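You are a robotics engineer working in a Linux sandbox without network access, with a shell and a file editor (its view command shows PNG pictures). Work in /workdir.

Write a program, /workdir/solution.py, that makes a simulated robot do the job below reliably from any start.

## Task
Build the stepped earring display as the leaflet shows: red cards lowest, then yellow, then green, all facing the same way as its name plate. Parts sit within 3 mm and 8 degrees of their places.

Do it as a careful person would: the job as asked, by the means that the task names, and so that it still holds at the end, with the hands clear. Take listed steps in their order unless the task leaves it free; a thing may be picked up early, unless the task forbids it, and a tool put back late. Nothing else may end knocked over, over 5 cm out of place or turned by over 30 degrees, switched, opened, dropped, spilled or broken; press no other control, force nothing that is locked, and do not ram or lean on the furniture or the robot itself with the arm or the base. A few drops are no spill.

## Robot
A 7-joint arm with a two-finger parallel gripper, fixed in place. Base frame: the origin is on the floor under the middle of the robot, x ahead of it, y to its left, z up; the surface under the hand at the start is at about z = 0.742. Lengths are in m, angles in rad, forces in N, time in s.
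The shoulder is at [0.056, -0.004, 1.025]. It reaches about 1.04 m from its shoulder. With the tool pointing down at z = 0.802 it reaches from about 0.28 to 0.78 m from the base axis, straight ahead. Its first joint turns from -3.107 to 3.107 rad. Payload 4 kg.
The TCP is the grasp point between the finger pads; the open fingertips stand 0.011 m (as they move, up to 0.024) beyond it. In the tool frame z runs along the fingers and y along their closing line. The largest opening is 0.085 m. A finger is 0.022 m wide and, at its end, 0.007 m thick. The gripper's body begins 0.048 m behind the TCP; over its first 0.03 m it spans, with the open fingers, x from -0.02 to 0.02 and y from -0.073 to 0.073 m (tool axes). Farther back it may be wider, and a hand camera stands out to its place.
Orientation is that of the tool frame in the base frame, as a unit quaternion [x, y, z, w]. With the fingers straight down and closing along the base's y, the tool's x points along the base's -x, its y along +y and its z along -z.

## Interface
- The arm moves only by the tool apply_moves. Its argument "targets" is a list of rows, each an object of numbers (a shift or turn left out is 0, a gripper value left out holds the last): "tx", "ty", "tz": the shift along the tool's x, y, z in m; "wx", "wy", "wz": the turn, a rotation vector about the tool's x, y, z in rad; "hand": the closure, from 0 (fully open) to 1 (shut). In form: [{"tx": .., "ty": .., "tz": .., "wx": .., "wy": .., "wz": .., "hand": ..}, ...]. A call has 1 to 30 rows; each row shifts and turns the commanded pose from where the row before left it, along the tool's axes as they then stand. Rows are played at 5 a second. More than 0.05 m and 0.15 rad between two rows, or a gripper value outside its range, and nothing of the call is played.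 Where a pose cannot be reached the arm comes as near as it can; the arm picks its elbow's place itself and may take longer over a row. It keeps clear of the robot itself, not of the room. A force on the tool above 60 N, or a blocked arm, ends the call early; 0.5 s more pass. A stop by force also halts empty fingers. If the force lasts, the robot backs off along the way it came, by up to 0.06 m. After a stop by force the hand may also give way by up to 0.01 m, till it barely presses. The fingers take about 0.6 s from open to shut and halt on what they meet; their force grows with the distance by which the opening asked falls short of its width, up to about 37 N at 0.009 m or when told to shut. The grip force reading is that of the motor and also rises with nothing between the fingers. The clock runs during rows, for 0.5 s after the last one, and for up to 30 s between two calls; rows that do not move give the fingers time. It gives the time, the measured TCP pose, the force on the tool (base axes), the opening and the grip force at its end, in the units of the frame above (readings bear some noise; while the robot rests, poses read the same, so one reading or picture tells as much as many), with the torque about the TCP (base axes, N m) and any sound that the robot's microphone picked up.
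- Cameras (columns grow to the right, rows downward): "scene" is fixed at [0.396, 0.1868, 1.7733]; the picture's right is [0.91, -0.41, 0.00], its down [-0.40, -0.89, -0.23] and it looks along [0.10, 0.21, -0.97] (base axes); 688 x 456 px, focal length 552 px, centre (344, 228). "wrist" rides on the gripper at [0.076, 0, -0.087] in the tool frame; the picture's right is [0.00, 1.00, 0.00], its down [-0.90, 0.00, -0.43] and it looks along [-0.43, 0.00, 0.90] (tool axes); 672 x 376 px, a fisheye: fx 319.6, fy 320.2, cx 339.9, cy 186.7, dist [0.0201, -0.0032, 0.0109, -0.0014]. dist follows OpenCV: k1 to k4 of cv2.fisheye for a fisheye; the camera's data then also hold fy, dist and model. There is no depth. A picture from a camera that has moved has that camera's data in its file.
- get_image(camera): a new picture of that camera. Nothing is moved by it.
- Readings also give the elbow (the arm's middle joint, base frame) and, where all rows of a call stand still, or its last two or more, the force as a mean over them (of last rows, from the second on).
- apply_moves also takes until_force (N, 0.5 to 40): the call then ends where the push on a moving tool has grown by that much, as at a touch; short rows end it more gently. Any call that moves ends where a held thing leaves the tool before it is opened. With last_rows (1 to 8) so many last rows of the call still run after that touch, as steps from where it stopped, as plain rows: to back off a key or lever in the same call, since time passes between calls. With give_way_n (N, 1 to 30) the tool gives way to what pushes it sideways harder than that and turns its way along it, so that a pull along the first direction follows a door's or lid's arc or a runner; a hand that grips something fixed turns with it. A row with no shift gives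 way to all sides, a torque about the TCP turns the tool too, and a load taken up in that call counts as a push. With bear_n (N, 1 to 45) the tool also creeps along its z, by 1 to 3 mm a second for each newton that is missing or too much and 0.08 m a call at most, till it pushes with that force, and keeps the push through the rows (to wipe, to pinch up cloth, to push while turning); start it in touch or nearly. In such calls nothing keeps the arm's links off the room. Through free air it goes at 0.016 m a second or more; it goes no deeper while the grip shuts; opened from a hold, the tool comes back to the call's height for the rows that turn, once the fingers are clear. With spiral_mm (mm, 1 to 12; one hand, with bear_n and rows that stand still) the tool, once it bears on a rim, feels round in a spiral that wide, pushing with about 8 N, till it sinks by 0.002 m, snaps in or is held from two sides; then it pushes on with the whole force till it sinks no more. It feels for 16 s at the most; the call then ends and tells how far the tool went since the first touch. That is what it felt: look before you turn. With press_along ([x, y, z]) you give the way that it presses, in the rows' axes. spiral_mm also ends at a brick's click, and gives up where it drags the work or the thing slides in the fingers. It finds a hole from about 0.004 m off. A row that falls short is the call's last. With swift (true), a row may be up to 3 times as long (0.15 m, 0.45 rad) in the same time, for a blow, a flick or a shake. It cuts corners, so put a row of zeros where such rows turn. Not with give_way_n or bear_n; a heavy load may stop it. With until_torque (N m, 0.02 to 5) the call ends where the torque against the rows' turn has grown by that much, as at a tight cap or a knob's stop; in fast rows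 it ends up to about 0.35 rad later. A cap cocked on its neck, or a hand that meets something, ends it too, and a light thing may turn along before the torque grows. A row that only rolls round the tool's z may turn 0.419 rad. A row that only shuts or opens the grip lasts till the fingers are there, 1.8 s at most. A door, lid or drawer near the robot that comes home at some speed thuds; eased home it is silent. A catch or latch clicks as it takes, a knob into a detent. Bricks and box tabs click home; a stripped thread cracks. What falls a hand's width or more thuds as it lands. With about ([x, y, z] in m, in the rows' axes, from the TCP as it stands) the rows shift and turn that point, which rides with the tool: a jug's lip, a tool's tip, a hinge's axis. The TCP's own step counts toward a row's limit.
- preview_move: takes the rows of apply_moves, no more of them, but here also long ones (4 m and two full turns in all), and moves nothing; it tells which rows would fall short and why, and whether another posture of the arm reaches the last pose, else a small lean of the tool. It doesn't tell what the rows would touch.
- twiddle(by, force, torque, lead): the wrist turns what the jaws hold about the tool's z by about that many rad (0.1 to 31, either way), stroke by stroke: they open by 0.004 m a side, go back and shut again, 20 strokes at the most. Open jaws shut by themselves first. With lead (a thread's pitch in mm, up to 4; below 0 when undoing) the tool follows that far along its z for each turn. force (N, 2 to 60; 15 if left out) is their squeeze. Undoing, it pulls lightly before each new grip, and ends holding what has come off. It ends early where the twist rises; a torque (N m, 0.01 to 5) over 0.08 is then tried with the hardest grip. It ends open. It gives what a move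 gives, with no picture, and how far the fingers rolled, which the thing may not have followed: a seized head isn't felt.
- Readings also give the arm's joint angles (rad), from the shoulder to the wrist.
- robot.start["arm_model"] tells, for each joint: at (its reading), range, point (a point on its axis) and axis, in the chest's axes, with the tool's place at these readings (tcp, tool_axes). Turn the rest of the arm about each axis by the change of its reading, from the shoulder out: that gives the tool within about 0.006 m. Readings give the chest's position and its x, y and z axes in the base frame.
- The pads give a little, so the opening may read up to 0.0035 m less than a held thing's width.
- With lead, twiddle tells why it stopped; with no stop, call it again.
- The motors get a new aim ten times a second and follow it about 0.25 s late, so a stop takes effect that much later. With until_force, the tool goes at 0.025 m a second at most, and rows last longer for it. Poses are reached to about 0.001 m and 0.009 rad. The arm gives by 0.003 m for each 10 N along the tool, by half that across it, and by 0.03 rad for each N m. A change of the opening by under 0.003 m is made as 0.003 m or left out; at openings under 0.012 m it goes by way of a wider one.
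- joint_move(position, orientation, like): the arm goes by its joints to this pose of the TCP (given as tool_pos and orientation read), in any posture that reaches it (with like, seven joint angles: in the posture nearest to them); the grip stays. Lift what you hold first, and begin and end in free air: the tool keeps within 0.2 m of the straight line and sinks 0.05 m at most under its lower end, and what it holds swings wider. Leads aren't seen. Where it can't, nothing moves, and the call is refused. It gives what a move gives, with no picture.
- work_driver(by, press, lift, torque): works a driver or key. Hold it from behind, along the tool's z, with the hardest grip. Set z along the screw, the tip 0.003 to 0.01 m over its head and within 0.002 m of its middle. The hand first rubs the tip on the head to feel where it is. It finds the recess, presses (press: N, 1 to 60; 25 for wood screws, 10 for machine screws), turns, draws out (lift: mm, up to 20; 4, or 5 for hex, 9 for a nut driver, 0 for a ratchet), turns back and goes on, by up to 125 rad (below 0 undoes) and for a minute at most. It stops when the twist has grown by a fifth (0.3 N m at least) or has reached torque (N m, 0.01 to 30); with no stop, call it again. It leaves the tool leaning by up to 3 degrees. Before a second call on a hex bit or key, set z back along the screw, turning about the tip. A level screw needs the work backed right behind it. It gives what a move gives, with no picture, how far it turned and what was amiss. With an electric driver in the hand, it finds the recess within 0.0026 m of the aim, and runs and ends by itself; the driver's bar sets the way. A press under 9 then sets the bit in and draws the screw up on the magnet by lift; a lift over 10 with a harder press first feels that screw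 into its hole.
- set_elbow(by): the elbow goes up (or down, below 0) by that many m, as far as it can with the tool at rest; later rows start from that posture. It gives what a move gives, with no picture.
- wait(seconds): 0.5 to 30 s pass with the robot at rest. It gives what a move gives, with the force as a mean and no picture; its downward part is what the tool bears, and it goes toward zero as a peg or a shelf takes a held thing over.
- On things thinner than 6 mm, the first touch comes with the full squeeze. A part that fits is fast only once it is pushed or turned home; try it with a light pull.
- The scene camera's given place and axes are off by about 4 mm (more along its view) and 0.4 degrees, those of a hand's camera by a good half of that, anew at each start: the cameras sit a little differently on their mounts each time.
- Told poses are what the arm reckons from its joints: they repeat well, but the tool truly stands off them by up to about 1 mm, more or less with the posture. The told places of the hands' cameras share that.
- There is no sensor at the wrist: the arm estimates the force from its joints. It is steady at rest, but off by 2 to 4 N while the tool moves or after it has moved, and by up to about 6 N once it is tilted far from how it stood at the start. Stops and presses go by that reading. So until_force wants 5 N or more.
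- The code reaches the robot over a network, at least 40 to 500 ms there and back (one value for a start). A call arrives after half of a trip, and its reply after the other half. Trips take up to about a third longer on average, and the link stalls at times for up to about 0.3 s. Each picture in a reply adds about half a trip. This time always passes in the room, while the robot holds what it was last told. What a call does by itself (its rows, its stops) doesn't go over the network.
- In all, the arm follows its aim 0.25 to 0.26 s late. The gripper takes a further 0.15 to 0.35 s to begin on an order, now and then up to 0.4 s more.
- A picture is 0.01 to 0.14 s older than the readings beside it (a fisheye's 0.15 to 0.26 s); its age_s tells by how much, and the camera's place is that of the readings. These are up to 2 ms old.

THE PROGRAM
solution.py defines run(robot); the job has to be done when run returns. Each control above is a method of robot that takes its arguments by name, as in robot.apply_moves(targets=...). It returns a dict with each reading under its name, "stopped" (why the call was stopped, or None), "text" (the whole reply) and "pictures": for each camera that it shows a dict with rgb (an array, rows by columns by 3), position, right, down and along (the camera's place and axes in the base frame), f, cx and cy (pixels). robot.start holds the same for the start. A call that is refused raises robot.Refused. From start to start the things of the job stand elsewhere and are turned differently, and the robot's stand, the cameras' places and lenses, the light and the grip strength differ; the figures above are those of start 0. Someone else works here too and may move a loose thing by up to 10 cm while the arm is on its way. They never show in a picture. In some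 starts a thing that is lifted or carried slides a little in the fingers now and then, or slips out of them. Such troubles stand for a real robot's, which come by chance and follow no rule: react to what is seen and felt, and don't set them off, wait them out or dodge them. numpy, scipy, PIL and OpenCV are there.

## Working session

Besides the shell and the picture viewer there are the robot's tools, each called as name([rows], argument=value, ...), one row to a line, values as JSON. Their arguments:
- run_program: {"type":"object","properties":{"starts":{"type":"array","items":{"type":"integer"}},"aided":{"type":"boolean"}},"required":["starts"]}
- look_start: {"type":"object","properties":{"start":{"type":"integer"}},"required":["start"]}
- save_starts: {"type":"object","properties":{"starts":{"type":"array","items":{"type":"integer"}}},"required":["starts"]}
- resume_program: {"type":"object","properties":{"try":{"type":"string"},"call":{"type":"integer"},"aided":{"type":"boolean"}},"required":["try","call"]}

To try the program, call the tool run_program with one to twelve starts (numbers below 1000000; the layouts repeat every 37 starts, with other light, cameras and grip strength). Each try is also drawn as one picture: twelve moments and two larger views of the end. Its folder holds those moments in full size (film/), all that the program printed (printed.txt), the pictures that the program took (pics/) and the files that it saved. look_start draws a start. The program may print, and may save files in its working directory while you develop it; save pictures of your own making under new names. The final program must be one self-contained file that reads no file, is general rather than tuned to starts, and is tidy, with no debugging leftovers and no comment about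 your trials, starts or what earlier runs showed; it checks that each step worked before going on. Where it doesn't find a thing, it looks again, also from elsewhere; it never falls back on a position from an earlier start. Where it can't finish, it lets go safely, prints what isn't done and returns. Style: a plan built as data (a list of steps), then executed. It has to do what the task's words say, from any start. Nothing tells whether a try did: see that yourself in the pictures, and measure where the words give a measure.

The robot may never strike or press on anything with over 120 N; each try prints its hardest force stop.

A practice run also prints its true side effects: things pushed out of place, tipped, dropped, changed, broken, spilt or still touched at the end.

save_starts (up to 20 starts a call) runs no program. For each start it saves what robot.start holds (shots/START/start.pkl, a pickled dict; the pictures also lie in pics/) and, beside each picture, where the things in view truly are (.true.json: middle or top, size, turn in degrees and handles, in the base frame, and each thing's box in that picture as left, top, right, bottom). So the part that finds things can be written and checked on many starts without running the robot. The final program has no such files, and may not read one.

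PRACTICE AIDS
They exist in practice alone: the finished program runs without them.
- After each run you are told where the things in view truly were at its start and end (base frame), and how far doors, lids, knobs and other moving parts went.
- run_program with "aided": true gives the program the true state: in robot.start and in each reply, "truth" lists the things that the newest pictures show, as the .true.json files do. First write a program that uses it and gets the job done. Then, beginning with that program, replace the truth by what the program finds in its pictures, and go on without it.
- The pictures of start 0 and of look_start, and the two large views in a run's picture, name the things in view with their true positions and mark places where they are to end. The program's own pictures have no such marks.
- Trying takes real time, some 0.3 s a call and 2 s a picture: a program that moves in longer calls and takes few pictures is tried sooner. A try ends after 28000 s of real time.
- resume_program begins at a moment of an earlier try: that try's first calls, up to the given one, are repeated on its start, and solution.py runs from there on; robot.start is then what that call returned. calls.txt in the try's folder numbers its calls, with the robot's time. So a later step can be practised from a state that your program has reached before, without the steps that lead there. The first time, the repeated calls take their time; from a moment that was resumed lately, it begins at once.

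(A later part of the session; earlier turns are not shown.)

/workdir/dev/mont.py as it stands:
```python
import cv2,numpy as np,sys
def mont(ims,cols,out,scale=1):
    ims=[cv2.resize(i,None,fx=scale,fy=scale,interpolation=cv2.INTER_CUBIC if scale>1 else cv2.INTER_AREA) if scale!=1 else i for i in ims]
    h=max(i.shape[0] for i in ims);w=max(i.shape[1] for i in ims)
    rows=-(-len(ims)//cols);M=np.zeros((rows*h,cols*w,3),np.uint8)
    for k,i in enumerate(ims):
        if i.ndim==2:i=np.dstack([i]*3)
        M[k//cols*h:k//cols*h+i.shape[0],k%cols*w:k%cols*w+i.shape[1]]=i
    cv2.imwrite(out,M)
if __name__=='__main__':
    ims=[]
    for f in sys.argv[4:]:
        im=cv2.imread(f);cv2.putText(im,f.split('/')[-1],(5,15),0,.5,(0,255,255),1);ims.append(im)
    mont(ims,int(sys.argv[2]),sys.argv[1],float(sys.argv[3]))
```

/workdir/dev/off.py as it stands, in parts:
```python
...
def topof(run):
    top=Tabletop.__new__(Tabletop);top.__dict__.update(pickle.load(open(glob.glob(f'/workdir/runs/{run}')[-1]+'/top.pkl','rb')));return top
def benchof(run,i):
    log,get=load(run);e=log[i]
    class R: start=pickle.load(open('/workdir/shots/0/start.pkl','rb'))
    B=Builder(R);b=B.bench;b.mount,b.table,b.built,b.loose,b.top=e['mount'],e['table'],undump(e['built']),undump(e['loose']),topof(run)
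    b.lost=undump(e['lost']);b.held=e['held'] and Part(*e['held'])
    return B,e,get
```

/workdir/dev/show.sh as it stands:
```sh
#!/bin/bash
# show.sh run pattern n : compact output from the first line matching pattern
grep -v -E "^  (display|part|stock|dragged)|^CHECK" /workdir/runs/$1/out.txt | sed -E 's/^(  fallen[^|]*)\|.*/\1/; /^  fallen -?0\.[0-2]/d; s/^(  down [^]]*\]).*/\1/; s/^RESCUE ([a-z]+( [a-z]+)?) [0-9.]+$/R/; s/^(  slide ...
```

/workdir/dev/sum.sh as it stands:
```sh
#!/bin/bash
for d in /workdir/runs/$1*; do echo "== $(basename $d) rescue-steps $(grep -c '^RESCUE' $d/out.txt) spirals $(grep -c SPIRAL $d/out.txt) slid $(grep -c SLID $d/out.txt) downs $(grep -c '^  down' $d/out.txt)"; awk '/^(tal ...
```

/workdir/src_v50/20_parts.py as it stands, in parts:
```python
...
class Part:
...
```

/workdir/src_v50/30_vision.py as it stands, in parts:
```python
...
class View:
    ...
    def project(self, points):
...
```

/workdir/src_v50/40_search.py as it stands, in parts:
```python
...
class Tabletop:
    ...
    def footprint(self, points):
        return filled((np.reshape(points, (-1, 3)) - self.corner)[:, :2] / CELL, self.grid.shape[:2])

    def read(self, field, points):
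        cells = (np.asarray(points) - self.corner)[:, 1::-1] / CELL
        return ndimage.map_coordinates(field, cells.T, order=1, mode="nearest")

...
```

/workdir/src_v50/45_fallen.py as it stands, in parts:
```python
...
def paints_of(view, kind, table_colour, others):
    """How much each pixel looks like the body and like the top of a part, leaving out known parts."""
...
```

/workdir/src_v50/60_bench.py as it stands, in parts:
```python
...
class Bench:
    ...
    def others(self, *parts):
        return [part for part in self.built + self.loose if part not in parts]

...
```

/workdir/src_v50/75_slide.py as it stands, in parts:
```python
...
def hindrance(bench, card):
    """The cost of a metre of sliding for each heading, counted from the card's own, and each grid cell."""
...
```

```bash
cd /workdir && dev/sum.sh 050
```

```text
== 050_start188 rescue-steps 0 spirals 0 slid 0 downs 17
   green card: the part has slipped out of the fingers.
   red card: the part has slipped out of the fingers.
   4 LEAN 12 7 7 64 1 4 2 48 3 | off 0.5 1.0 1.1 1.8 0.9 0.8 0.9 1.1 1.3 The display is built.
== 050_start190 rescue-steps 0 spirals 0 slid 0 downs 19
   rail [0.: the rail is not where it was.
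   4 LEAN 2 16 9 5 3 1 4 2 0 | off 0.3 0.6 0.5 0.6 0.4 0.5 0.6 0.4 0.4 The display is built.
== 050_start191 rescue-steps 26 spirals 0 slid 0 downs 16
   green card: the part has slipped out of the fingers.
   green card: a fallen green card is not found.
   green card: the fingers have missed the green card.
   green card: the fingers have missed the green card.
   green card: the fingers have missed the green card.
   green card: the fingers have missed the green card.
   green card: 6 attempts have failed.
   red card: a green card is missing.
   green card: the fingers have missed the green card.
   green card: the fingers cannot get at the fallen green card.
   green card: a fallen green card is not found.
   green card: a fallen green card is not found.
   green card: the fingers cannot get at the fallen green card.
   green card: the fingers have missed the green card.
   green card: 6 attempts have failed.
   green card: a green card is missing.
   green card: the fingers have missed the green card.
   green card: a fallen green card is not found.
   green card: a fallen green card is not found.
   green card: a fallen green card is not found.
   green card: the fingers have missed the green card.
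   green card: the fingers have missed the green card.
   green card: 6 attempts have failed.
   green card: a green card is missing.
   7 LEAN 7 4 5 1 1 0 1 7 | off 0.8 0.8 0.6 0.5 1.3 0.3 1.1 0.2 Not done:
   7    fit the right green card (6 attempts have failed)
   7    check the display (a green card is missing)
== 050_start192 rescue-steps 27 spirals 0 slid 2 downs 22
   rail [0.: the rail is not where it was.
   green card: the part has slipped out of the fingers.
   yellow card: the part has slipped out of the fingers.
   red card: the part has slipped out of the fingers.
   red card: the fingers cannot get at the fallen red card.
   red card: the fingers cannot get at the fallen red card.
   red card: the fingers cannot get at the fallen red card.
   red card: the fingers cannot get at the fallen red card.
   red card: the fingers cannot get at the fallen red card.
   red card: the fingers cannot get at the fallen red card.
   red card: the fingers cannot get at the fallen red card.
   red card: the fingers cannot get at the fallen red card.
   red card: the fingers cannot get at the fallen red card.
   red card: 6 attempts have failed.
   red card: a red card is missing.
   red card: the fingers cannot get at the fallen red card.
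   red card: the fingers cannot get at the fallen red card.
   red card: the fingers cannot get at the fallen red card.
   red card: the fingers cannot get at the fallen red card.
   red card: the fingers cannot get at the fallen red card.
   red card: the fingers cannot get at the fallen red card.
   red card: 6 attempts have failed.
   red card: a red card is missing.
   red card: the fingers cannot get at the fallen red card.
   red card: the fingers cannot get at the fallen red card.
   red card: the fingers cannot get at the fallen red card.
   red card: the fingers cannot get at the fallen red card.
   red card: the fingers cannot get at the fallen red card.
   red card: the fingers cannot get at the fallen red card.
   red card: 6 attempts have failed.
   red card: a red card is missing.
   6 LEAN 7 9 4 1 6 2 6 3 | off 0.3 0.2 0.6 1.2 1.4 0.8 1.3 1.1 Not done:
   6    fit the right red card (6 attempts have failed)
   6    check the display (a red card is missing)
== 050_start198 rescue-steps 16 spirals 0 slid 1 downs 21
   short post: the short post does not go into its seat.
   short post: the part has slipped out of the fingers.
   short post: the fallen short post cannot be picked up.
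   short post: the fallen short post cannot be picked up.
   short post: the fallen short post cannot be picked up.
   short post: the fallen short post cannot be picked up.
   short post: 6 attempts have failed.
   rail [0.: what it sits on is missing.
   yellow card: what it sits on is missing.
   yellow card: what it sits on is missing.
   yellow card: what it sits on is missing.
   red card: a rail is missing, a short post is missing, a yellow card is missing.
   short post: the fallen short post cannot be picked up.
   short post: the fallen short post cannot be picked up.
   short post: the fallen short post cannot be picked up.
   short post: the fallen short post cannot be picked up.
   short post: the fallen short post cannot be picked up.
   short post: the fallen short post cannot be picked up.
   short post: 6 attempts have failed.
   rail [0.: what it sits on is missing.
   yellow card: what it sits on is missing.
   yellow card: what it sits on is missing.
   yellow card: what it sits on is missing.
   yellow card: a rail is missing, a short post is missing, a yellow card is missing.
   short post: the fallen short post cannot be picked up.
   short post: the fallen short post cannot be picked up.
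   short post: the fallen short post cannot be picked up.
   short post: the fallen short post cannot be picked up.
   short post: the fallen short post cannot be picked up.
   short post: the fallen short post cannot be picked up.
   short post: 6 attempts have failed.
   rail [0.: what it sits on is missing.
   yellow card: what it sits on is missing.
   yellow card: what it sits on is missing.
   yellow card: what it sits on is missing.
   yellow card: a rail is missing, a short post is missing, a yellow card is missing.
   6 LEAN 4 13 13 2 1 3 | off 1.0 1.1 1.2 0.6 1.0 0.7 Not done:
   6    fit the right short post (6 attempts have failed)
   6    fit the middle rail (what it sits on is missing)
   6    fit the left yellow card (what it sits on is missing)
   6    fit the middle yellow card (what it sits on is missing)
   6    fit the right yellow card (what it sits on is missing)
   6    check the display (a rail is missing, a short post is missing, a yellow card is missing)
== 050_start202 rescue-steps 0 spirals 0 slid 0 downs 17
   4 LEAN 4 15 4 1 7 49 4 2 1 | off 1.4 1.5 0.6 1.3 0.3 1.1 0.7 0.4 0.3 The display is built.
== 050_start207 rescue-steps 0 spirals 0 slid 4 downs 26
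   4 LEAN 4 1 0 2 6 6 1 30 1 | off 0.4 0.2 0.1 1.2 1.5 1.7 0.5 0.4 0.9 The display is built.
== 050_start209 rescue-steps 4 spirals 0 slid 1 downs 26
   tall post: the part has slipped out of the fingers.
   tall post: the part has slipped out of the fingers.
   rail [: the rail is not where it was.
   5 LEAN 7 13 14 2 6 4 6 4 66 | off 0.8 0.9 0.6 0.3 0.6 0.6 0.6 0.4 1.8 The display is built.
== 050_start212 rescue-steps 0 spirals 0 slid 2 downs 18
   3 LEAN 11 5 58 8 4 4 0 2 54 | off 0.6 0.7 2.0 1.0 0.6 0.7 0.6 0.4 1.5 The display is built.
== 050_start214 rescue-steps 16 spirals 0 slid 1 downs 26
   rail [: the rail is not where it was.
   green card: the part has slipped out of the fingers.
   green card: the fingers cannot get at the fallen green card.
   green card: the fingers cannot get at the fallen green card.
   green card: the fingers cannot get at the fallen green card.
   yellow card: the part has slipped out of the fingers.
   3 LEAN 8 8 16 3 14 5 6 57 5 | off 0.6 0.6 0.6 0.3 0.5 0.3 0.3 1.7 0.3 The display is built.
== 050_start217 rescue-steps 0 spirals 0 slid 0 downs 17
   rail [0.: the rail is not where it was.
   3 LEAN 2 14 10 4 3 3 8 3 1 | off 0.5 0.3 0.5 0.7 0.9 0.9 0.5 0.5 0.7 The display is built.
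== 050_start220 rescue-steps 0 spirals 0 slid 0 downs 23
   4 LEAN 10 8 5 2 7 2 1 8 6 | off 1.9 1.3 1.1 0.9 1.1 1.1 0.8 0.6 0.8 The display is built.
```

```bash
cd /workdir && for r in 191 192 198; do echo == $r; dev/show.sh 050_start$r 1 16 300; done; cat dev/crop3.py dev/mk.py dev/b6.py dev/at.py dev/at2.py dev/at3.py
```

```text
== 191
Noticed: the part has slipped out of the fingers. PLACED 84 [ -0.2 -2.6 -0.1 108.3 0.5 -10.5] 0.08 -0.31;
R fallen 0.81 z12 [ 0. -0.94 -0.33]; found 89 [624.3 462.5 755.4]; direct inf side inf; route 35 of 148 cost 2.15 [ -66. -114. 261.8]; press 3.4 [ -60.1 -103.9 238.5] lean 0.00; touched 1.8 1.7 F 3.3; slid 121.2 ;
R fallen 0.78 z12 [-0.44 -0.9 -0. ]; found 94 [579.8 369.2 754.8]; direct inf side inf; route 22 of 118 cost 1.25 [-114. -78. 523.6]; push 0.6 [ 10.5 -38.6 0. ] lean 0.00; slid 39.8 ;
R fallen 0.75 z3 [-0.01 -1. 0.01]; found 99 [582.2 361.6 746.3]; direct inf side inf; route 15 of 117 cost 1.31 [-84. -36. 261.8]; press 1.0 [-84. -36. 261.8] lean 0.00; touched -1.6 1.5 F 3.5; slid 91.3 ;
R fallen 0.81 z2 [-0. -1. -0.01]; found 104 [501.5 328.8 745. ]; direct inf side inf; route 18 of 103 cost 0.75 [ -36. -72. 1570.8]; press 0.2 [ -36. -72. 1570.8] lean 0.00; touched -0.2 0.9 F 3.7; slid 80.9 ;
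R fallen 0.81 z2 [ 0.01 -1. -0.02]; found 109 [464.3 262. 745. ]; direct 118.2 side inf; route 87 of 87 cost 0.54 [ 24. -486. 1570.8]; press 0.5 [ 24. -486. 1570.8] lean 0.00; touched -0.1 1.6 F 4.8; slid 485.7 ;
R fallen 0.67 z5 [-0.03 1. -0.05]; found 119 [ 481.2 -206.9 747.9]; direct inf side inf; route 15 of 15 cost 0.12 [ 6. -18. 3141.6]; press 1.9 [ 6. -18. 3141.6] lean 0.00; touched -3.0 1.3 F 5.1; slid 16.9 ;
R fallen 0.32 z82 [ 0.86 -0.27 0.44]; fallen 0.35 z110 [-0.58 -0.02 0.81]; fallen 0.44 z99 [-0.8 -0.54 -0.27]; fallen 0.32 z137 [0.65 0.66 0.38]; fallen 0.43 z57 [ 0.33 -0.17 -0.93]; fallen 0.50 z106 [-0.22 0.94 -0.24]; fallen 0.31 z22 [-0.97 0.25 -0. ]; fallen 0.30 z24 [-0.94 -0.28 -0.17]; fallen 0
R fallen 0.81 z2 [-0.04 -1. -0.02]; found 157 [ 456.3 -248.6 745.4]; direct 38.4 side inf; route 10 of 12 cost 0.19 [ 30. 30. -1047.2]; press 0.0 [ 30. 30. -1047.2] lean 0.00; touched -0.4 0.5 F 3.9; slid 42.6 ;
R fallen 0.78 z3 [-0. -1. -0.02]; found 162 [ 485.3 -218.1 745.8]; direct 41.1 side inf; route 3 of 3 cost 0.02 [ 0. 0. -785.4]; press 0.5 [ 0. 0. -785.4] lean 0.00; touched -0.8 0.9 F 4.4; slid 0.5 ;
R fallen 0.33 z33 [-0.02 0.2 0.98]; fallen 0.36 z24 [-0.61 -0.69 0.4 ]; fallen 0.34 z118 [ 0.48 -0.55 0.68]; fallen 0.30 z123 [-0.99 0.09 0.1 ]; fallen 0.41 z82 [-0.94 -0.34 0.04]; fallen 0.48 z127 [ 0.41 -0.86 0.29]; fallen 0.30 z33 [ 0.68 -0.27 0.69]; fallen 0.35 z29 [0.91 0.41 0.05];
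Noticed: a fallen green card is not found. PLACED 213 [ -1.1 1.6 -0.2 -52.8 -0.3 2.9] -0.18 -0.56;
R fallen 0.33 z42 [-0.02 -0.68 -0.73]; fallen 0.43 z110 [ 0.95 -0.04 -0.3 ]; fallen 0.36 z99 [ 0.52 -0.56 0.65]; fallen 0.41 z82 [-0.94 -0.34 0.03]; fallen 0.47 z92 [-0.22 0.97 -0.06]; fallen 0.30 z148 [ 0.44 -0.75 0.5 ]; fallen 0.36 z32 [-0.96 0.26 -0.03]; fallen 0.49 z138 [ 0.52 0.84 -0.16]; found
Noticed: the fingers have missed the green card. PLACED 259 [ 0.6 -2.5 -0.3 106.2 0.9 -6.2] 0.07 -0.46;
R fallen 0.43 z48 [ 0.69 -0.72 0.11]; fallen 0.30 z33 [0.42 0.68 0.6 ]; fallen 0.38 z140 [-0.66 0.75 -0.1 ]; fallen 0.36 z101 [-0.26 -0.54 0.8 ]; fallen 0.42 z82 [ 0.94 -0.35 0.03]; fallen 0.47 z96 [ 0.01 0.98 -0.22]; fallen 0.30 z20 [0.96 0.28 0.01]; fallen 0.70 z122 [ 0.03 0.84 -0.55]; found 282 [
Noticed: the fingers have missed the green card. PLACED 290 [ 0.3 -2.7 -0.3 122.5 0.5 1.9] -0.08 -0.38;
== 192
Noticed: the rail is not where it was. PLACED 62 [ 0.5 -1.6 -0. -0. -0. 4.5] 0.11 0.03; take cost 0.5 pitch -14 lean 0.0 0.0; shut 26.1 26.0 [-0.1, 0.9, -1.5]; slide 0.0 0.74 0.74 held 65 0.83 26.1 ; slide 0.0 0.83 0.83 held 66 0.84 26.1 ; slide 0.0 0.80 0.80 held 67 0.81 26.1 ; down [-0.3 0.6 0.5 -
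Noticed: the part has slipped out of the fingers. PLACED 88 [-0.8 -2.1 0.1 99.3 0.3 3.1] 0.17 0.04;
R fallen 0.59 z41 [-0.28 0.1 0.96]; fallen 0.35 z30 [-0.74 0.66 0.08]; fallen 0.54 z40 [-0.28 0.13 0.95]; fallen 0.36 z33 [-0.81 0.59 0.01]; fallen 0.54 z40 [-0.27 0.13 0.95]; fallen 0.66 z62 [ 0.69 0.59 -0.42]; fallen 0.39 z20 [0.45 0.88 0.14]; fallen 0.43 z160 [0.63 0.77 0.05]; fallen 0.60 z41 [-0
Noticed: the part has slipped out of the fingers. PLACED 150 [-0.8 -2.1 -0.8 91.3 -0. -2.4] 0.15 -0.10;
R fallen 0.84 z18 [-0. -1. -0.]; found 155 [304.5 493.1 765.2]; direct inf side inf; route 105 of 105 cost 1.71 [ 234. -558. -3141.6]; press 0.1 [ 46.4 -110.7 -623. ] lean 0.00; touched -0.4 1.3 F 4.0; slid 120.5 ;
R fallen 0.87 z14 [-0.37 -0.92 -0.13]; found 160 [345.7 402.7 761.2]; direct inf side inf; route 89 of 89 cost 0.80 [ 192. -468. -2879.8]; push 0.0 [ 22.2 -33.3 0. ] lean 0.00; slid 39.5 ;
R fallen 0.83 z2 [-0.02 -1. 0.01]; found 165 [351.7 390.3 749.4]; direct inf side inf; route 88 of 88 cost 0.78 [ 186. -456. 3141.6]; press 0.5 [ 186. -456. 3141.6] lean 0.00; touched -0.5 -0.2 F 2.8; slid 490.7 ;
R fallen 0.91 z2 [ 0. -1. -0.01]; found 170 [528.3 -71.3 749.6]; direct 35.8 side inf; edge 3 [-0. -0.6 -0. -0. -0. -1.1] 0.8937752757411228; at edge -14.5 [-31.7 -21.1 123.8]; press 0.5 [-31.7 -21.1 123.8] lean 0.00; touched -0.4 -0.3 F 2.8; slid 37.7 ;
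R fallen 0.88 z1 [ 0.01 -1. -0.03]; found 175 [497.7 -91.4 748.7]; direct 0.3 side inf; edge 3 [ 0. 0. -0. 0. -0. 0.4] 0.7576352414763906; at edge 22.0 [-1.3 -0.8 3.1]; grasp 0.3; shut 2.3 2.4 [-4.8, 5.0, 1.2]; down [-0.6 0.6 7.2 2.1 -1.3 1.7]; down [ 0. -0.6 7.1 2.1 -1.4 1. ]; down [ 0.3 0.3 18.1 1
Noticed: the part has slipped out of the fingers. PLACED 217 [-0.2 -1.5 0.5 59.6 -0.3 5.2] 0.20 -0.30;
R fallen 0.84 z2 [-0.01 1. -0.01]; found 222 [232.2 563.4 749.6]; direct 93.3 side inf; route 89 of 89 cost 206.19 [ 306. -630. 1047.2];
Noticed: the fingers cannot get at the fallen red card. PLACED 230 [-0.4 -2. 1.3 80.7 -0.3 -3.9] 0.23 0.11;
R fallen 0.88 z2 [-0. 1. -0.01]; found 235 [232.4 563.4 749.5]; direct 92.9 side inf; route 89 of 89 cost 206.16 [ 306. -630. 1047.2];
Noticed: the fingers cannot get at the fallen red card. PLACED 243 [-0.4 -0.4 0.6 24.7 -0.2 1.2] 0.26 -0.06;
R fallen 0.87 z2 [ 0. 1. -0.]; found 248 [232.4 563.3 749.5]; direct 138.2 side inf; route 89 of 89 cost 206.16 [ 306. -630. 1047.2];
Noticed: the fingers cannot get at the fallen red card. PLACED 256 [ -0.1 1.4 -0.4 -57.8 -0.1 -11.2] 0.20 0.00; take cost 0.3 pitch 0 lean 0.2 0.1; shut 2.3 2.4 [0.4, 0.1, 1.1]; down [ 0.2 -0.4 0.2 -5.6 -0.5 2.8]; PLACED 263 [-0.3 -0.2 -0.3 -2. -0.2 -4.3] 0.72 0.66;
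== 198
Noticed: the short post does not go into its seat.
Noticed: the part has slipped out of the fingers. PLACED 50 [-1.9 -0.9 0. 0. -0. 0. ] -0.00 -0.02;
R fallen 0.57 z11 [-0.81 -0.58 0.03]; found 55 [504.8 100.5 758.8]; direct 20.7 side 18.1;
Noticed: the fallen short post cannot be picked up. PLACED 63 [ 0.5 -1.3 0. 0. 0. 0. ] -0.03 -0.08;
R fallen 0.58 z11 [ 1. 0. -0.01]; found 68 [504.7 100.3 758.5]; direct 21.9 side 18.3;
Noticed: the fallen short post cannot be picked up. PLACED 76 [-1.5 0. -0. 0. -0. -0. ] -0.00 0.00;
R fallen 0.58 z11 [ 1. 0. -0.]; found 81 [504.8 100.1 758.9]; direct 21.2 side 18.1;
Noticed: the fallen short post cannot be picked up. PLACED 89 [-0.5 -0.5 0. -0. -0. 0. ] -0.03 -0.02;
R fallen 0.58 z11 [0.95 0.32 0.03]; found 94 [504.8 100.4 758.5]; direct 20.7 side 18.7;
Noticed: the fallen short post cannot be picked up.
Noticed: 6 attempts have failed.
Noticed: what it sits on is missing.
Noticed: what it sits on is missing.
Noticed: what it sits on is missing.
Noticed: what it sits on is missing.
Noticed: a rail is missing, a short post is missing, a yellow card is missing.
exec(open('/workdir/dev/off.py').read())
# crop3.py cols scale x0 y0 x1 y1 drawflag run:i,i,i ...
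ims=[];box=tuple(map(int,sys.argv[3:7]))
for a in sys.argv[8:]:
    run,idx=a.split(':');log,get=load(run)
    for i in map(int,idx.split(',')):
        v=get(i);parts=([v.held] if v.held else [])+undump(log[i]['built'])+undump(log[i]['loose'])
        ims.append(draw(v,parts if int(sys.argv[7]) else [],float(sys.argv[2]),box).copy())
        cv2.putText(ims[-1],run[-2:]+':'+str(i),(5,15),0,.5,(255,0,0),2)
mont(ims,int(sys.argv[1]),'pics/m1.png')
# mk.py body.py run:logindex ... -> solution.py that restores the state nearest to robot.start and runs body(builder)
exec(open('/workdir/dev/off.py').read())
import base64,zlib
states=[]
for a in sys.argv[2:]:
    r,i=a.split(':');d=glob.glob('/workdir/runs/'+r)[-1]
    st=pickle.load(open(d+'/start.pkl','rb'));st.pop('text',None)
    for p in st['pictures'].values(): p['rgb']=p['rgb'][:2,:2]
    log=pickle.load(open(d+'/log.pkl','rb'));e=log[int(i)]
    e['held0']=([None]+[l['held'] for l in log[:int(i)+1] if l['held']])[-1]
    if os.path.exists(d+'/top.pkl'): top=topof(r)
    else:
        r0=sorted(glob.glob('/workdir/runs/01[678]_'+d.split('_')[-1]))[-1].split('/')[-1];lg,get=load(r0);e0=lg[[k for k,l in enumerate(lg) if l['loose']][0]+2]
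        parts=undump(e0['built'])+undump(e0['loose']);b=parts[0].middle;sh=np.array([0.056,-0.004]);F=pose((*b[:2],e0['table']),(0,0,np.arctan2(*(b[:2]-sh)[::-1])-np.pi/2))
        top=Tabletop(Chart([get(k,e0['mount']) for k in range(11)],apply(F,(0,-.08,0)),.5),parts,pose((*sh,e0['table']),F[:3,:3]))
    e['top']={k:x for k,x in top.__dict__.items() if k not in('grid','fields')}
    st0=sorted(glob.glob('/workdir/runs/0*_'+d.split('_')[-1]+'/start.pkl'))
    for f in st0:
        if st['t']>1:
            st=pickle.load(open(f,'rb'));st.pop('text',None)
            for p in st['pictures'].values(): p['rgb']=p['rgb'][:2,:2]
    states.append((st,e))
src=''.join(open(f).read() for f in sorted(glob.glob('/workdir/src/*.py')))
src+=open(sys.argv[1]).read()
if states: src+='''
def run(robot):
    import pickle,base64,zlib
    now=robot.start
    st,e=min(pickle.loads(zlib.decompress(base64.b64decode(%r))),key=lambda s:abs(s[1]['t']-now['t']))
    robot.start=st;B=Builder(robot);b=B.bench
    B.arm.reading=robot.wait(seconds=0.5);B.arm.aim=B.arm.tool
    b.mount,b.table=e['mount'],e['table'];b.built=[Part(*x) for x in e['built']];b.loose=[Part(*x) for x in e['loose']]
    for s in PLAN:
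        for p in b.built:
            if s.arguments and p.kind==s.arguments[0] and distance(p.pose,b.base.pose@shift(*s.arguments[1]))<.01: B.fitted[s.arguments[1]]=p
    B.held0=e['held0'];b.top=Tabletop.__new__(Tabletop);b.top.__dict__.update(e['top']);b.top.grid=Chart([],b.top.corner+[.5,.5,0],.5).grid
    b.top.fields=[CELL*(ndimage.distance_transform_edt(~m)-ndimage.distance_transform_edt(m)) for m in (b.top.things,b.top.holder)]
    b.lost=[Part(*x) for x in e.get('lost',[])]
    body(B)
'''%base64.b64encode(zlib.compress(pickle.dumps(states)))
else: src+='''
def run(robot): body(Builder(robot))
'''
open('/workdir/solution.py','w').write(src+open('/workdir/dev/trace.py').read())
def body(B):
    b,arm=B.bench,B.arm
    if not b.lost: b.held=Part(*B.held0);b.lose_held()
    kind=b.lost[-1].kind;B.rise();b.take_stock(b.look_again(0))
    s=[s for s in PLAN if s.arguments and s.arguments[0]==kind and s.arguments[1] not in B.fitted][0]
    global ATTEMPTS;ATTEMPTS=4
    try: s.action(B,*s.arguments)
    except Trouble as t: print('GAVE UP',t)
# at.py run -> for each step: call number before it and first log index in it
import sys,glob,pickle,re
for r in sys.argv[1:]:
    d=glob.glob('/workdir/runs/'+r)[-1];log=pickle.load(open(d+'/log.pkl','rb'))
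    calls=[(int(l.split()[0]),float(l.split()[1])) for l in open(d+'/calls.txt') if l[0].isdigit()]
    out=[]
    for l in open(d+'/out.txt'):
        if re.match(r'(tall|short|rail|red|green|yellow) ',l):
            t=float(l.split()[-1]);out.append('%s c%d/i%d'%(l[:2],max(n for n,u in calls if u<=t+.01),min([i for i,e in enumerate(log) if e['t']>t+.01]+[999])))
    print(r,*out)
# at2.py run -> for each seek: log index and the call number right after it
import sys,glob,pickle
for r in sys.argv[1:]:
    d=glob.glob('/workdir/runs/'+r)[-1];log=pickle.load(open(d+'/log.pkl','rb'))
    calls=[(int(l.split()[0]),float(l.split()[1])) for l in open(d+'/calls.txt') if l[0].isdigit()]
    print(r,*['i%d/c%d'%(i,max(n for n,u in calls if u<=e['t']+.01)) for i,e in enumerate(log) if 'seek' in e])
import sys,glob,pickle
for a in sys.argv[1:]:
    r,i=a.split(':');d=glob.glob('/workdir/runs/'+r)[-1];log=pickle.load(open(d+'/log.pkl','rb'))
    calls=[(int(l.split()[0]),float(l.split()[1])) for l in open(d+'/calls.txt') if l[0].isdigit()]
    print(a,max(n for n,u in calls if u<=log[int(i)]['t']+.01))
```

```bash
cd /workdir && cat dev/off.py && python dev/crop3.py 3 0.75 0 0 672 376 0 050_start191:110,112,117,160,163,165 050_start192:219,220,221 050_start198:51,53,55
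```

```text
import sys,glob,json,pickle,time
sys.path.insert(0,'/workdir/dev')
from mont import mont
for f in sorted(glob.glob('/workdir/src/*.py')): exec(compile(open(f).read(),f,'exec'))
np.set_printoptions(precision=2,suppress=True,linewidth=200)
NAMES={'display base':'base','card rail':'rail'}
def truth(start):
    T={}
    for c in('scene','wrist'):
        for t in json.load(open(f'/workdir/shots/{start}/pics/000_{c}.true.json'))['things']: T[(t['name'],tuple(t['centre']))]=t
    return [Part(NAMES.get(t['name'],t['name'].replace(' earring','')),pose((*t['centre'][:2],t['foot_top_z'][0]),(0,0,np.radians(t['yaw']))),'card' in t['name'][-4:]) for t in T.values()]
def toolof(r): return pose(r["tool_pos"], Rotation.from_quat(r["orientation"]).as_matrix())
def draw(v,parts,scale=1,crop=None):
    im=cv2.resize(v.rgb[:,:,::-1].astype(np.uint8),None,fx=scale,fy=scale,interpolation=cv2.INTER_CUBIC)
    for p in parts:
        for x,y in (outline(v,[p],parts).pixels+.5)*scale-.5: im[int(round(y)),int(round(x))]=(255,0,255)
    if crop: im=im[int(crop[1]*scale):int(crop[3]*scale),int(crop[0]*scale):int(crop[2]*scale)]
    return im
import os
def undump(L): return [Part(*x) for x in L]
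def load(run):
    """views of a traced run"""
    d=glob.glob(f'/workdir/runs/{run}')[-1];log=pickle.load(open(d+'/log.pkl','rb'))
    files=sorted(glob.glob(d+'/pics/*_wrist.json'),key=lambda f:int(os.path.basename(f).split("_")[0]))[-len(log):]
    def get(i,mount=None):
        e=log[i];j=json.load(open(files[i]));j=j.get('camera',j) if isinstance(j.get('camera'),dict) else j
        j['rgb']=cv2.imread(files[i][:-4]+'png')[:,:,::-1]
        v=View(j,e['mount'] if mount is None else mount,e['tool'],e['opening'],e['held'] and Part(e['held'][0],e['tool']@e['held'][1]))
        assert np.linalg.norm(v.told[:3,3]-e['eye'])<3e-4
        v.index=i
        return v
    return log,get
class Replay:
    """plays back the replies of a traced run"""
    class Refused(Exception): pass
    def __init__(s,run):
        d=glob.glob(f'/workdir/runs/{run}')[-1]
        s.calls=[c for c in pickle.load(open(d+'/calls.pkl','rb')) if c[1]!='get_image']
        s.files=sorted(glob.glob(d+'/pics/*.json'),key=lambda f:int(os.path.basename(f).split('_')[0]))[2:]
        s.start=pickle.load(open(d+'/start.pkl','rb')) if os.path.exists(d+'/start.pkl') else pickle.load(open(f"/workdir/shots/{d.split('start')[-1]}/start.pkl",'rb'))
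    def get_image(s,camera):
        f=s.files.pop(0);j=json.load(open(f));j['rgb']=cv2.imread(f[:-4]+'png')[:,:,::-1]
        return {'pictures':{camera:j}}
    def __getattr__(s,name): return lambda **k: s.calls.pop(0)[3]
_count=itertools.count();_snap=Bench.snap
def _snap2(self):
    v=_snap(self);v.index=next(_count);return v
Bench.snap=_snap2

def topof(run):
    top=Tabletop.__new__(Tabletop);top.__dict__.update(pickle.load(open(glob.glob(f'/workdir/runs/{run}')[-1]+'/top.pkl','rb')));return top
def benchof(run,i):
    log,get=load(run);e=log[i]
    class R: start=pickle.load(open('/workdir/shots/0/start.pkl','rb'))
    B=Builder(R);b=B.bench;b.mount,b.table,b.built,b.loose,b.top=e['mount'],e['table'],undump(e['built']),undump(e['loose']),topof(run)
    b.lost=undump(e['lost']);b.held=e['held'] and Part(*e['held'])
    return B,e,get
```

View /workdir/pics/m1.png

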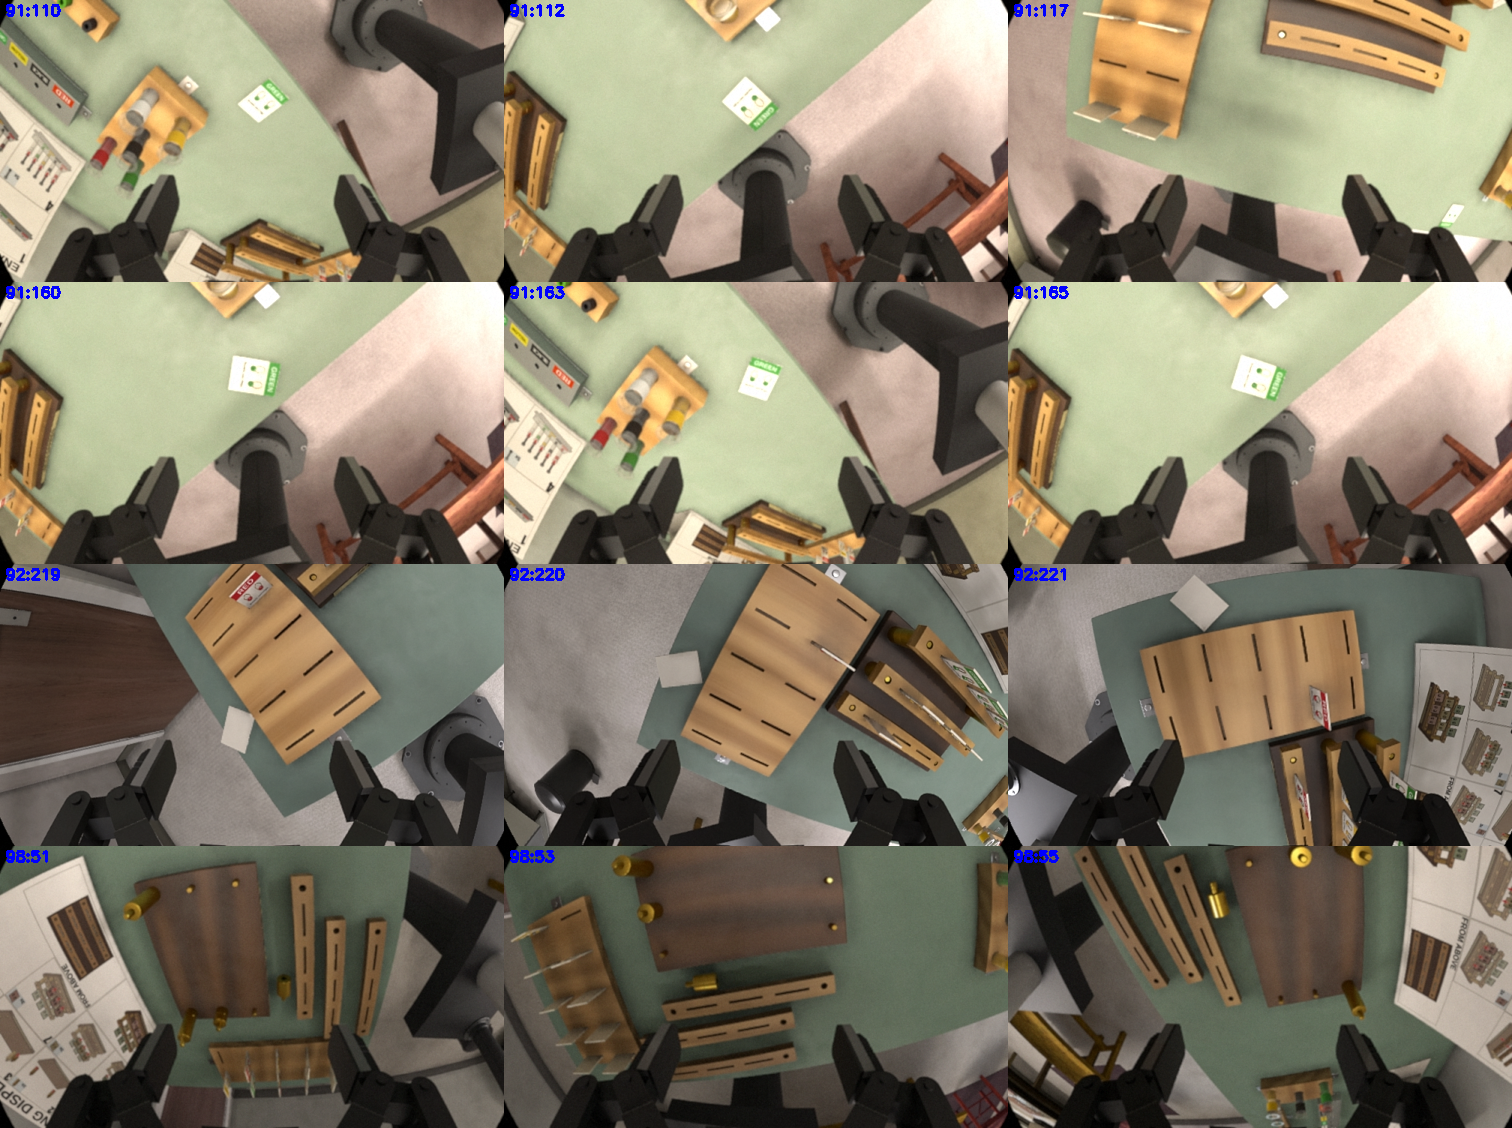

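```bash
cd /workdir && cat > dev/t15.py <<'E'
exec(open('/workdir/dev/off.py').read())
def showtop(run,parts=()):
    top=topof(run);im=np.zeros(top.top.shape+(3,),np.uint8);im[top.top]=(90,90,90);im[top.things]=(0,0,255);im[top.holder]=(0,160,255)
    for p in parts: im[top.footprint(p.skin)]=(255,255,0)
    return im
ims=[]
for run,i in(('050_start191',162),('050_start192',222)):
    B,e,get=benchof(run,i);card=Part(e['seek'][1],e['found'])
    ims.append(showtop(run,B.bench.others()+[card]))
    c=hindrance(B.bench,card).min(0);ims.append(cv2.resize(cv2.applyColorMap(np.uint8(np.log(c)*45),cv2.COLORMAP_JET),(500,500),interpolation=0))
B,e,get=benchof('050_start191',167);idx,kind,lp,near=e['seek'];views=[get(k) for k in idx];top=B.bench.top
print(top.colour,near)
for v in views[:4]:
    p=paints_of(v,kind,top.colour,B.bench.others());ims.append(cv2.resize(np.uint8(np.dstack([p[...,0],p[...,1],p[...,0]])*255),(500,500)))
    px=v.project(Part(kind,lp).middle).astype(int);print(px,v.rgb[px[1],px[0]],v.rgb[px[1],px[0]-60])
mont(ims,4,'pics/m1.png')
E
python dev/t15.py
```

```text
[157.14 163.69 129.97] [ 0.49 -0.22  0.74]
[337 126] [253. 253. 231.] [203. 206. 168.]
[338 124] [255. 255. 245.] [223. 228. 187.]
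[338 125] [255. 255. 243.] [209. 216. 174.]
[338 125] [255. 254. 247.] [215. 221. 182.]
```

View /workdir/pics/m1.png

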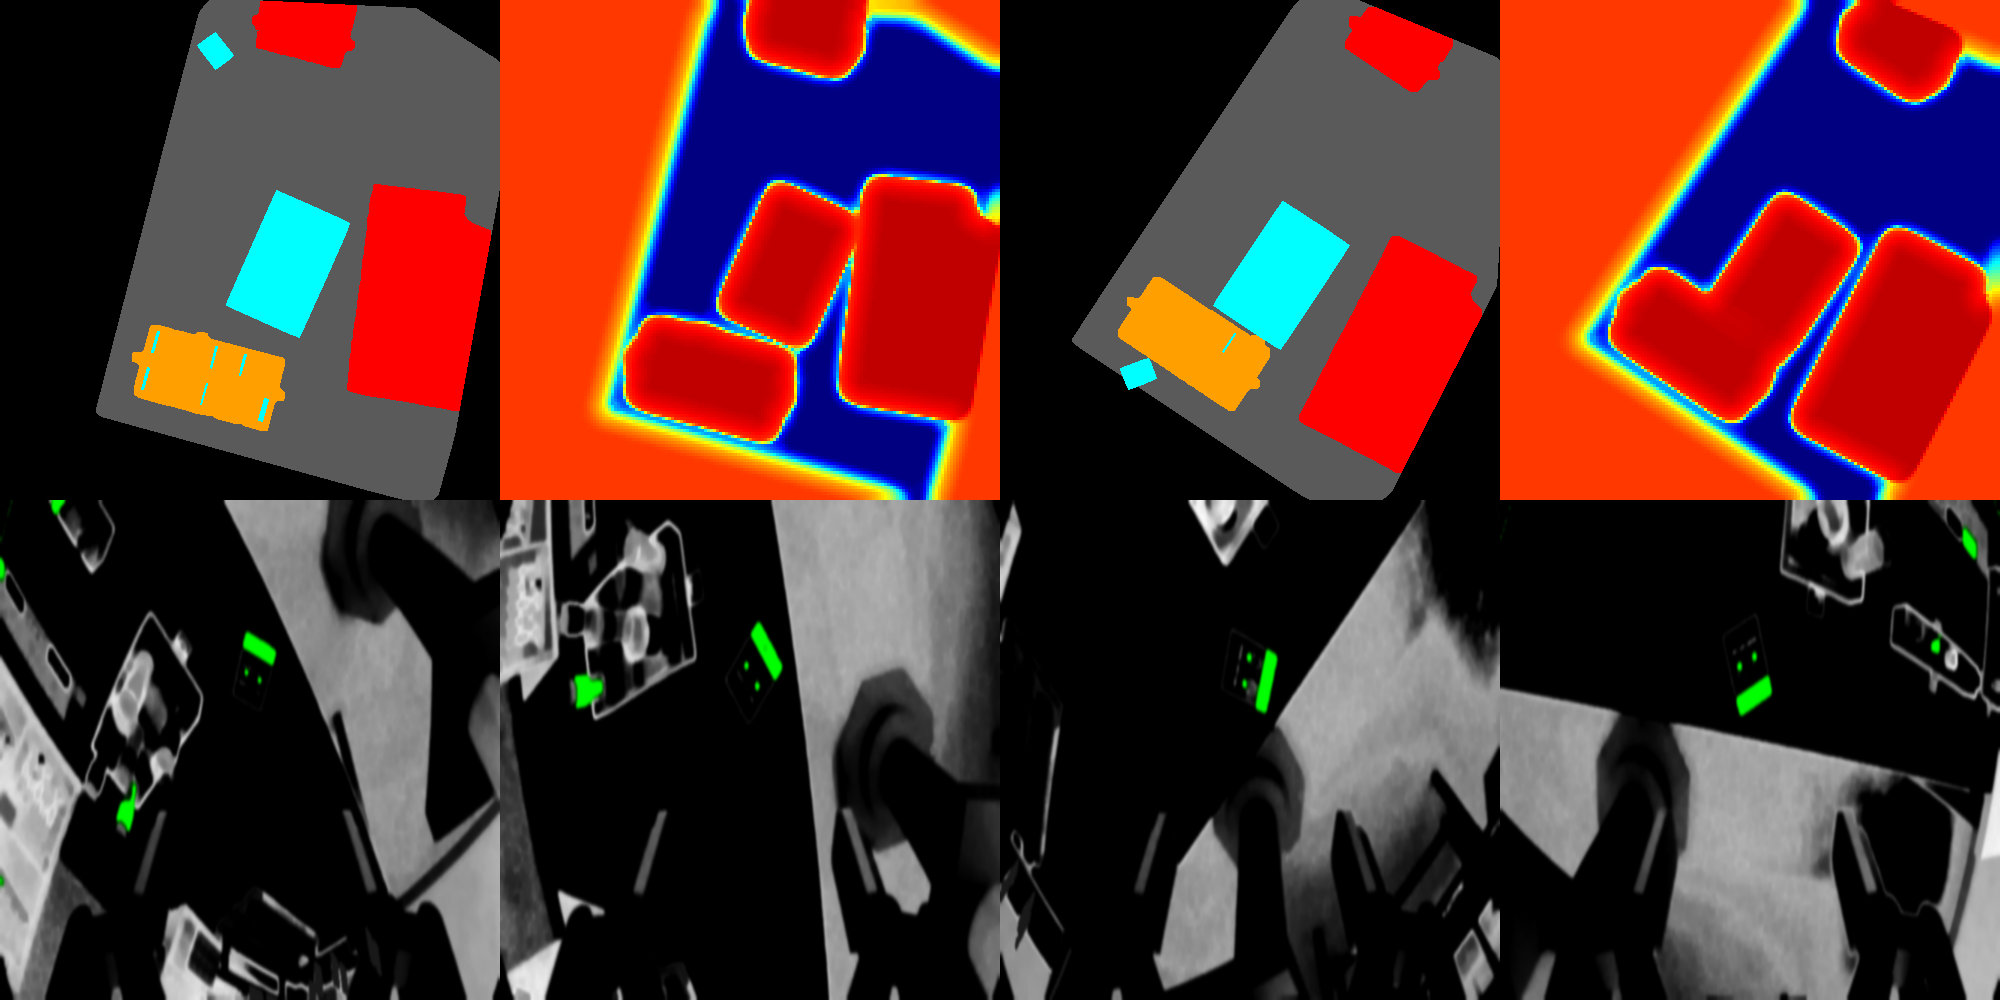

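```bash
cd /workdir && cat dev/inject.py dev/rand.py dev/ed.py; for f in dev/t12.py dev/t13.py dev/t14.py dev/collect.py; do echo "# $f"; head -c 900 $f; done; ls runs | sed 's/_start.*//' | uniq -c | tr '\n' ' '
```

```text
INJECT=[]
_play=Arm.play
def _play2(self,rows,**o):
    if INJECT and self.opening<0.03 and not o:
        if INJECT[0]<len(rows):
            r=INJECT.pop();rows=rows[:r+3];rows[r]['hand']=float(1-(self.opening+0.006)/WIDEST)
            _play(self,rows);_play(self,[{'hand':1.0},{'tx':0.0}]);self.aim=self.tool;print('INJECTED',r,mm(self.tool[:3,3]))
            raise Dropped('the part has slipped out of the fingers')
        INJECT[0]-=len(rows)
    return _play(self,rows,**o)
Arm.play=_play2
_take,_letgo=Builder.take,Builder.let_go
_R={}
def _take2(self,part,grasp):
    _take(self,part,grasp)
    r=_R.setdefault('r',np.random.default_rng(int(abs(self.bench.mount[0,3])*1e9)+SEED))
    if r.random()<PROB.get(part.shape.family,0) and _R.get('n',0)<MOST and grasp.put is not None:
        path=self.arm.arc(self.arm.aim,grasp.put)
        INJECT[:]=[int(r.uniform(LOW,1.0)*(len(path)+8))];_R['n']=_R.get('n',0)+1
def _letgo2(self,axis):
    INJECT.clear();_letgo(self,axis)
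Builder.take,Builder.let_go=_take2,_letgo2
def sub(f,a,b,n=1):
    f='/workdir/src/'+f;s=open(f).read(); assert a in s,(f,a); open(f,'w').write(s.replace(a,b,n))
def between(f,a,b,new):
    f='/workdir/src/'+f;s=open(f).read(); i=s.index(a); j=s.index(b,i) if b else len(s); open(f,'w').write(s[:i]+new+s[j:])
# dev/t12.py
# t12.py [-r] run ... : draws (and with -r recomputes) every find_fallen call
exec(open('/workdir/dev/off.py').read())
ims=[];redo='-r' in sys.argv
for a in [a for a in sys.argv[1:] if a[0]!='-']:
    r,*only=a.split(':');log,get=load(r);top=topof(r)
    for i,e in enumerate(log):
        if 'seek' in e and (not only or str(i) in only[0].split(',')):
            idx,kind,last,near=e['seek'];V=[get(k) for k in idx];others=undump(e['built'])+undump(e['loose'])
            if redo: print(r,i,end='')
            T=find_fallen(V,Part(kind,last),near,top,others).part.pose if redo else e['found']
            P=Part(kind,T if T is not None else pose(near));h=int(os.environ.get("H",60)) if T is not None else 150
            for v in (V if '-a' in sys.argv else [V[1],V[3]]):
                c=np.clip(v.project(P.middle),(h,h),(672-h,376-h));s=110/h;im=draw(v,[P]*(T is not None),s,(*(c-h),*(c+h)))[# dev/t13.py
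exec(open('/workdir/dev/off.py').read())
ims=[]
for a in sys.argv[1:]:
    r,i,*rest=a.split(':');log,get=load(r);e=log[int(i)];others=undump(e['built'])+undump(e['loose'])
    if rest:
        idx=range(int(i)-7,int(i)+1);kind='rail';near=np.array([*map(float,rest[0].split(',')),e['table']]);lp=pose(near+.05*UP)
    else: idx,kind,lp,near=e['seek']
    V=[get(k) for k in idx];t=time.process_time()
    s=find_fallen(V,Part(kind,lp),near,topof(r),others);print(a,mm(s.part.middle),'%.1fs'%(time.process_time()-t))
    ims.append(draw(V[2],[s.part],1,(110,0,562,300)))
mont(ims,3,'pics/m1.png')
# dev/t14.py
exec(open('/workdir/dev/off.py').read())
for r in sys.argv[1:]:
    log,get=load(r);i=[k for k,e in enumerate(log) if len(e['built'])==5][0]
    B,e,get=benchof(r,i);b=B.bench;rail=min([p for p in b.loose if p.kind=='rail'],key=lambda p:b.base.gap([p.middle]));b.loose.remove(rail)
    for q in (1,2):
        t=time.process_time()
        p=Part('rail',raised(rail.pose@RAIL_ROLLS[q],.005*(q%2)));g=plan_side_grasp(b,p);b.held=Part('rail',inverse(g.pick)@p.pose)
        print(r,q,'cost %.1f op %.0f pitch %.2f off %.0f'%(g.cost,1000*g.opening,g.pick[2,0],1000*(inverse(p.pose)@g.pick)[0,3]),end=' ')
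        P=low,high,top=plan_turn_over(b);R=Part('rail',P[0]@b.held.pose)
        angle = wrap(np.arctan2(*-low[1::-1, 2]) - np.arctan2(*R.pose[1::-1, 2]))
        R2=Part('rail',moved(top,spin=angle*UP)@inverse(top)@R.pose)
        print('| roll %.1f angle %.1f c %.1f room %.0f gap %.0f'%(B.arm.ro# dev/collect.py
def run(robot):
    B=Bench(robot)
    s=robot.start['pictures']['scene']
    aim=s['position']+s['along']*(TABLE-s['position'][2])/s['along'][2]
    F=B.frame_at(B.arm.shoulder+.55*B.arm.outward(aim))
    first=(((-.1,-.1,.38),(-.12,0,0),.8),((0,-.05,.38),(0,0,0),0),((.1,-.1,.38),(.12,0,0),-.8))
    B.arm.unfold(B.viewpoint(apply(F,first[0][0]),apply(F,first[0][1]),first[0][2]))
    views=B.look(F,first)
    g=Chart(views,F[:3,3],.4).guesses('base',1)[0]
    B.look(B.frame_at(g[:3,3]),OVERVIEW)
      1 003       1 004       1 005       7 006       8 007       1 008       1 009       1 010       1 011       1 012       1 013       1 014       1 015       6 016      12 017      12 018       1 019       4 020       1 021       1 022       1 023       1 024       1 025       1 026       1 027       1 028       1 029       1 030       1 031       1 032       1 033       1 034       1 035       1 036       1 037       1 038       1 039       1 040       1 041       1 042      12 043       1 044       1 045      12 046       8 047       1 048       1 049      12 050 
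```

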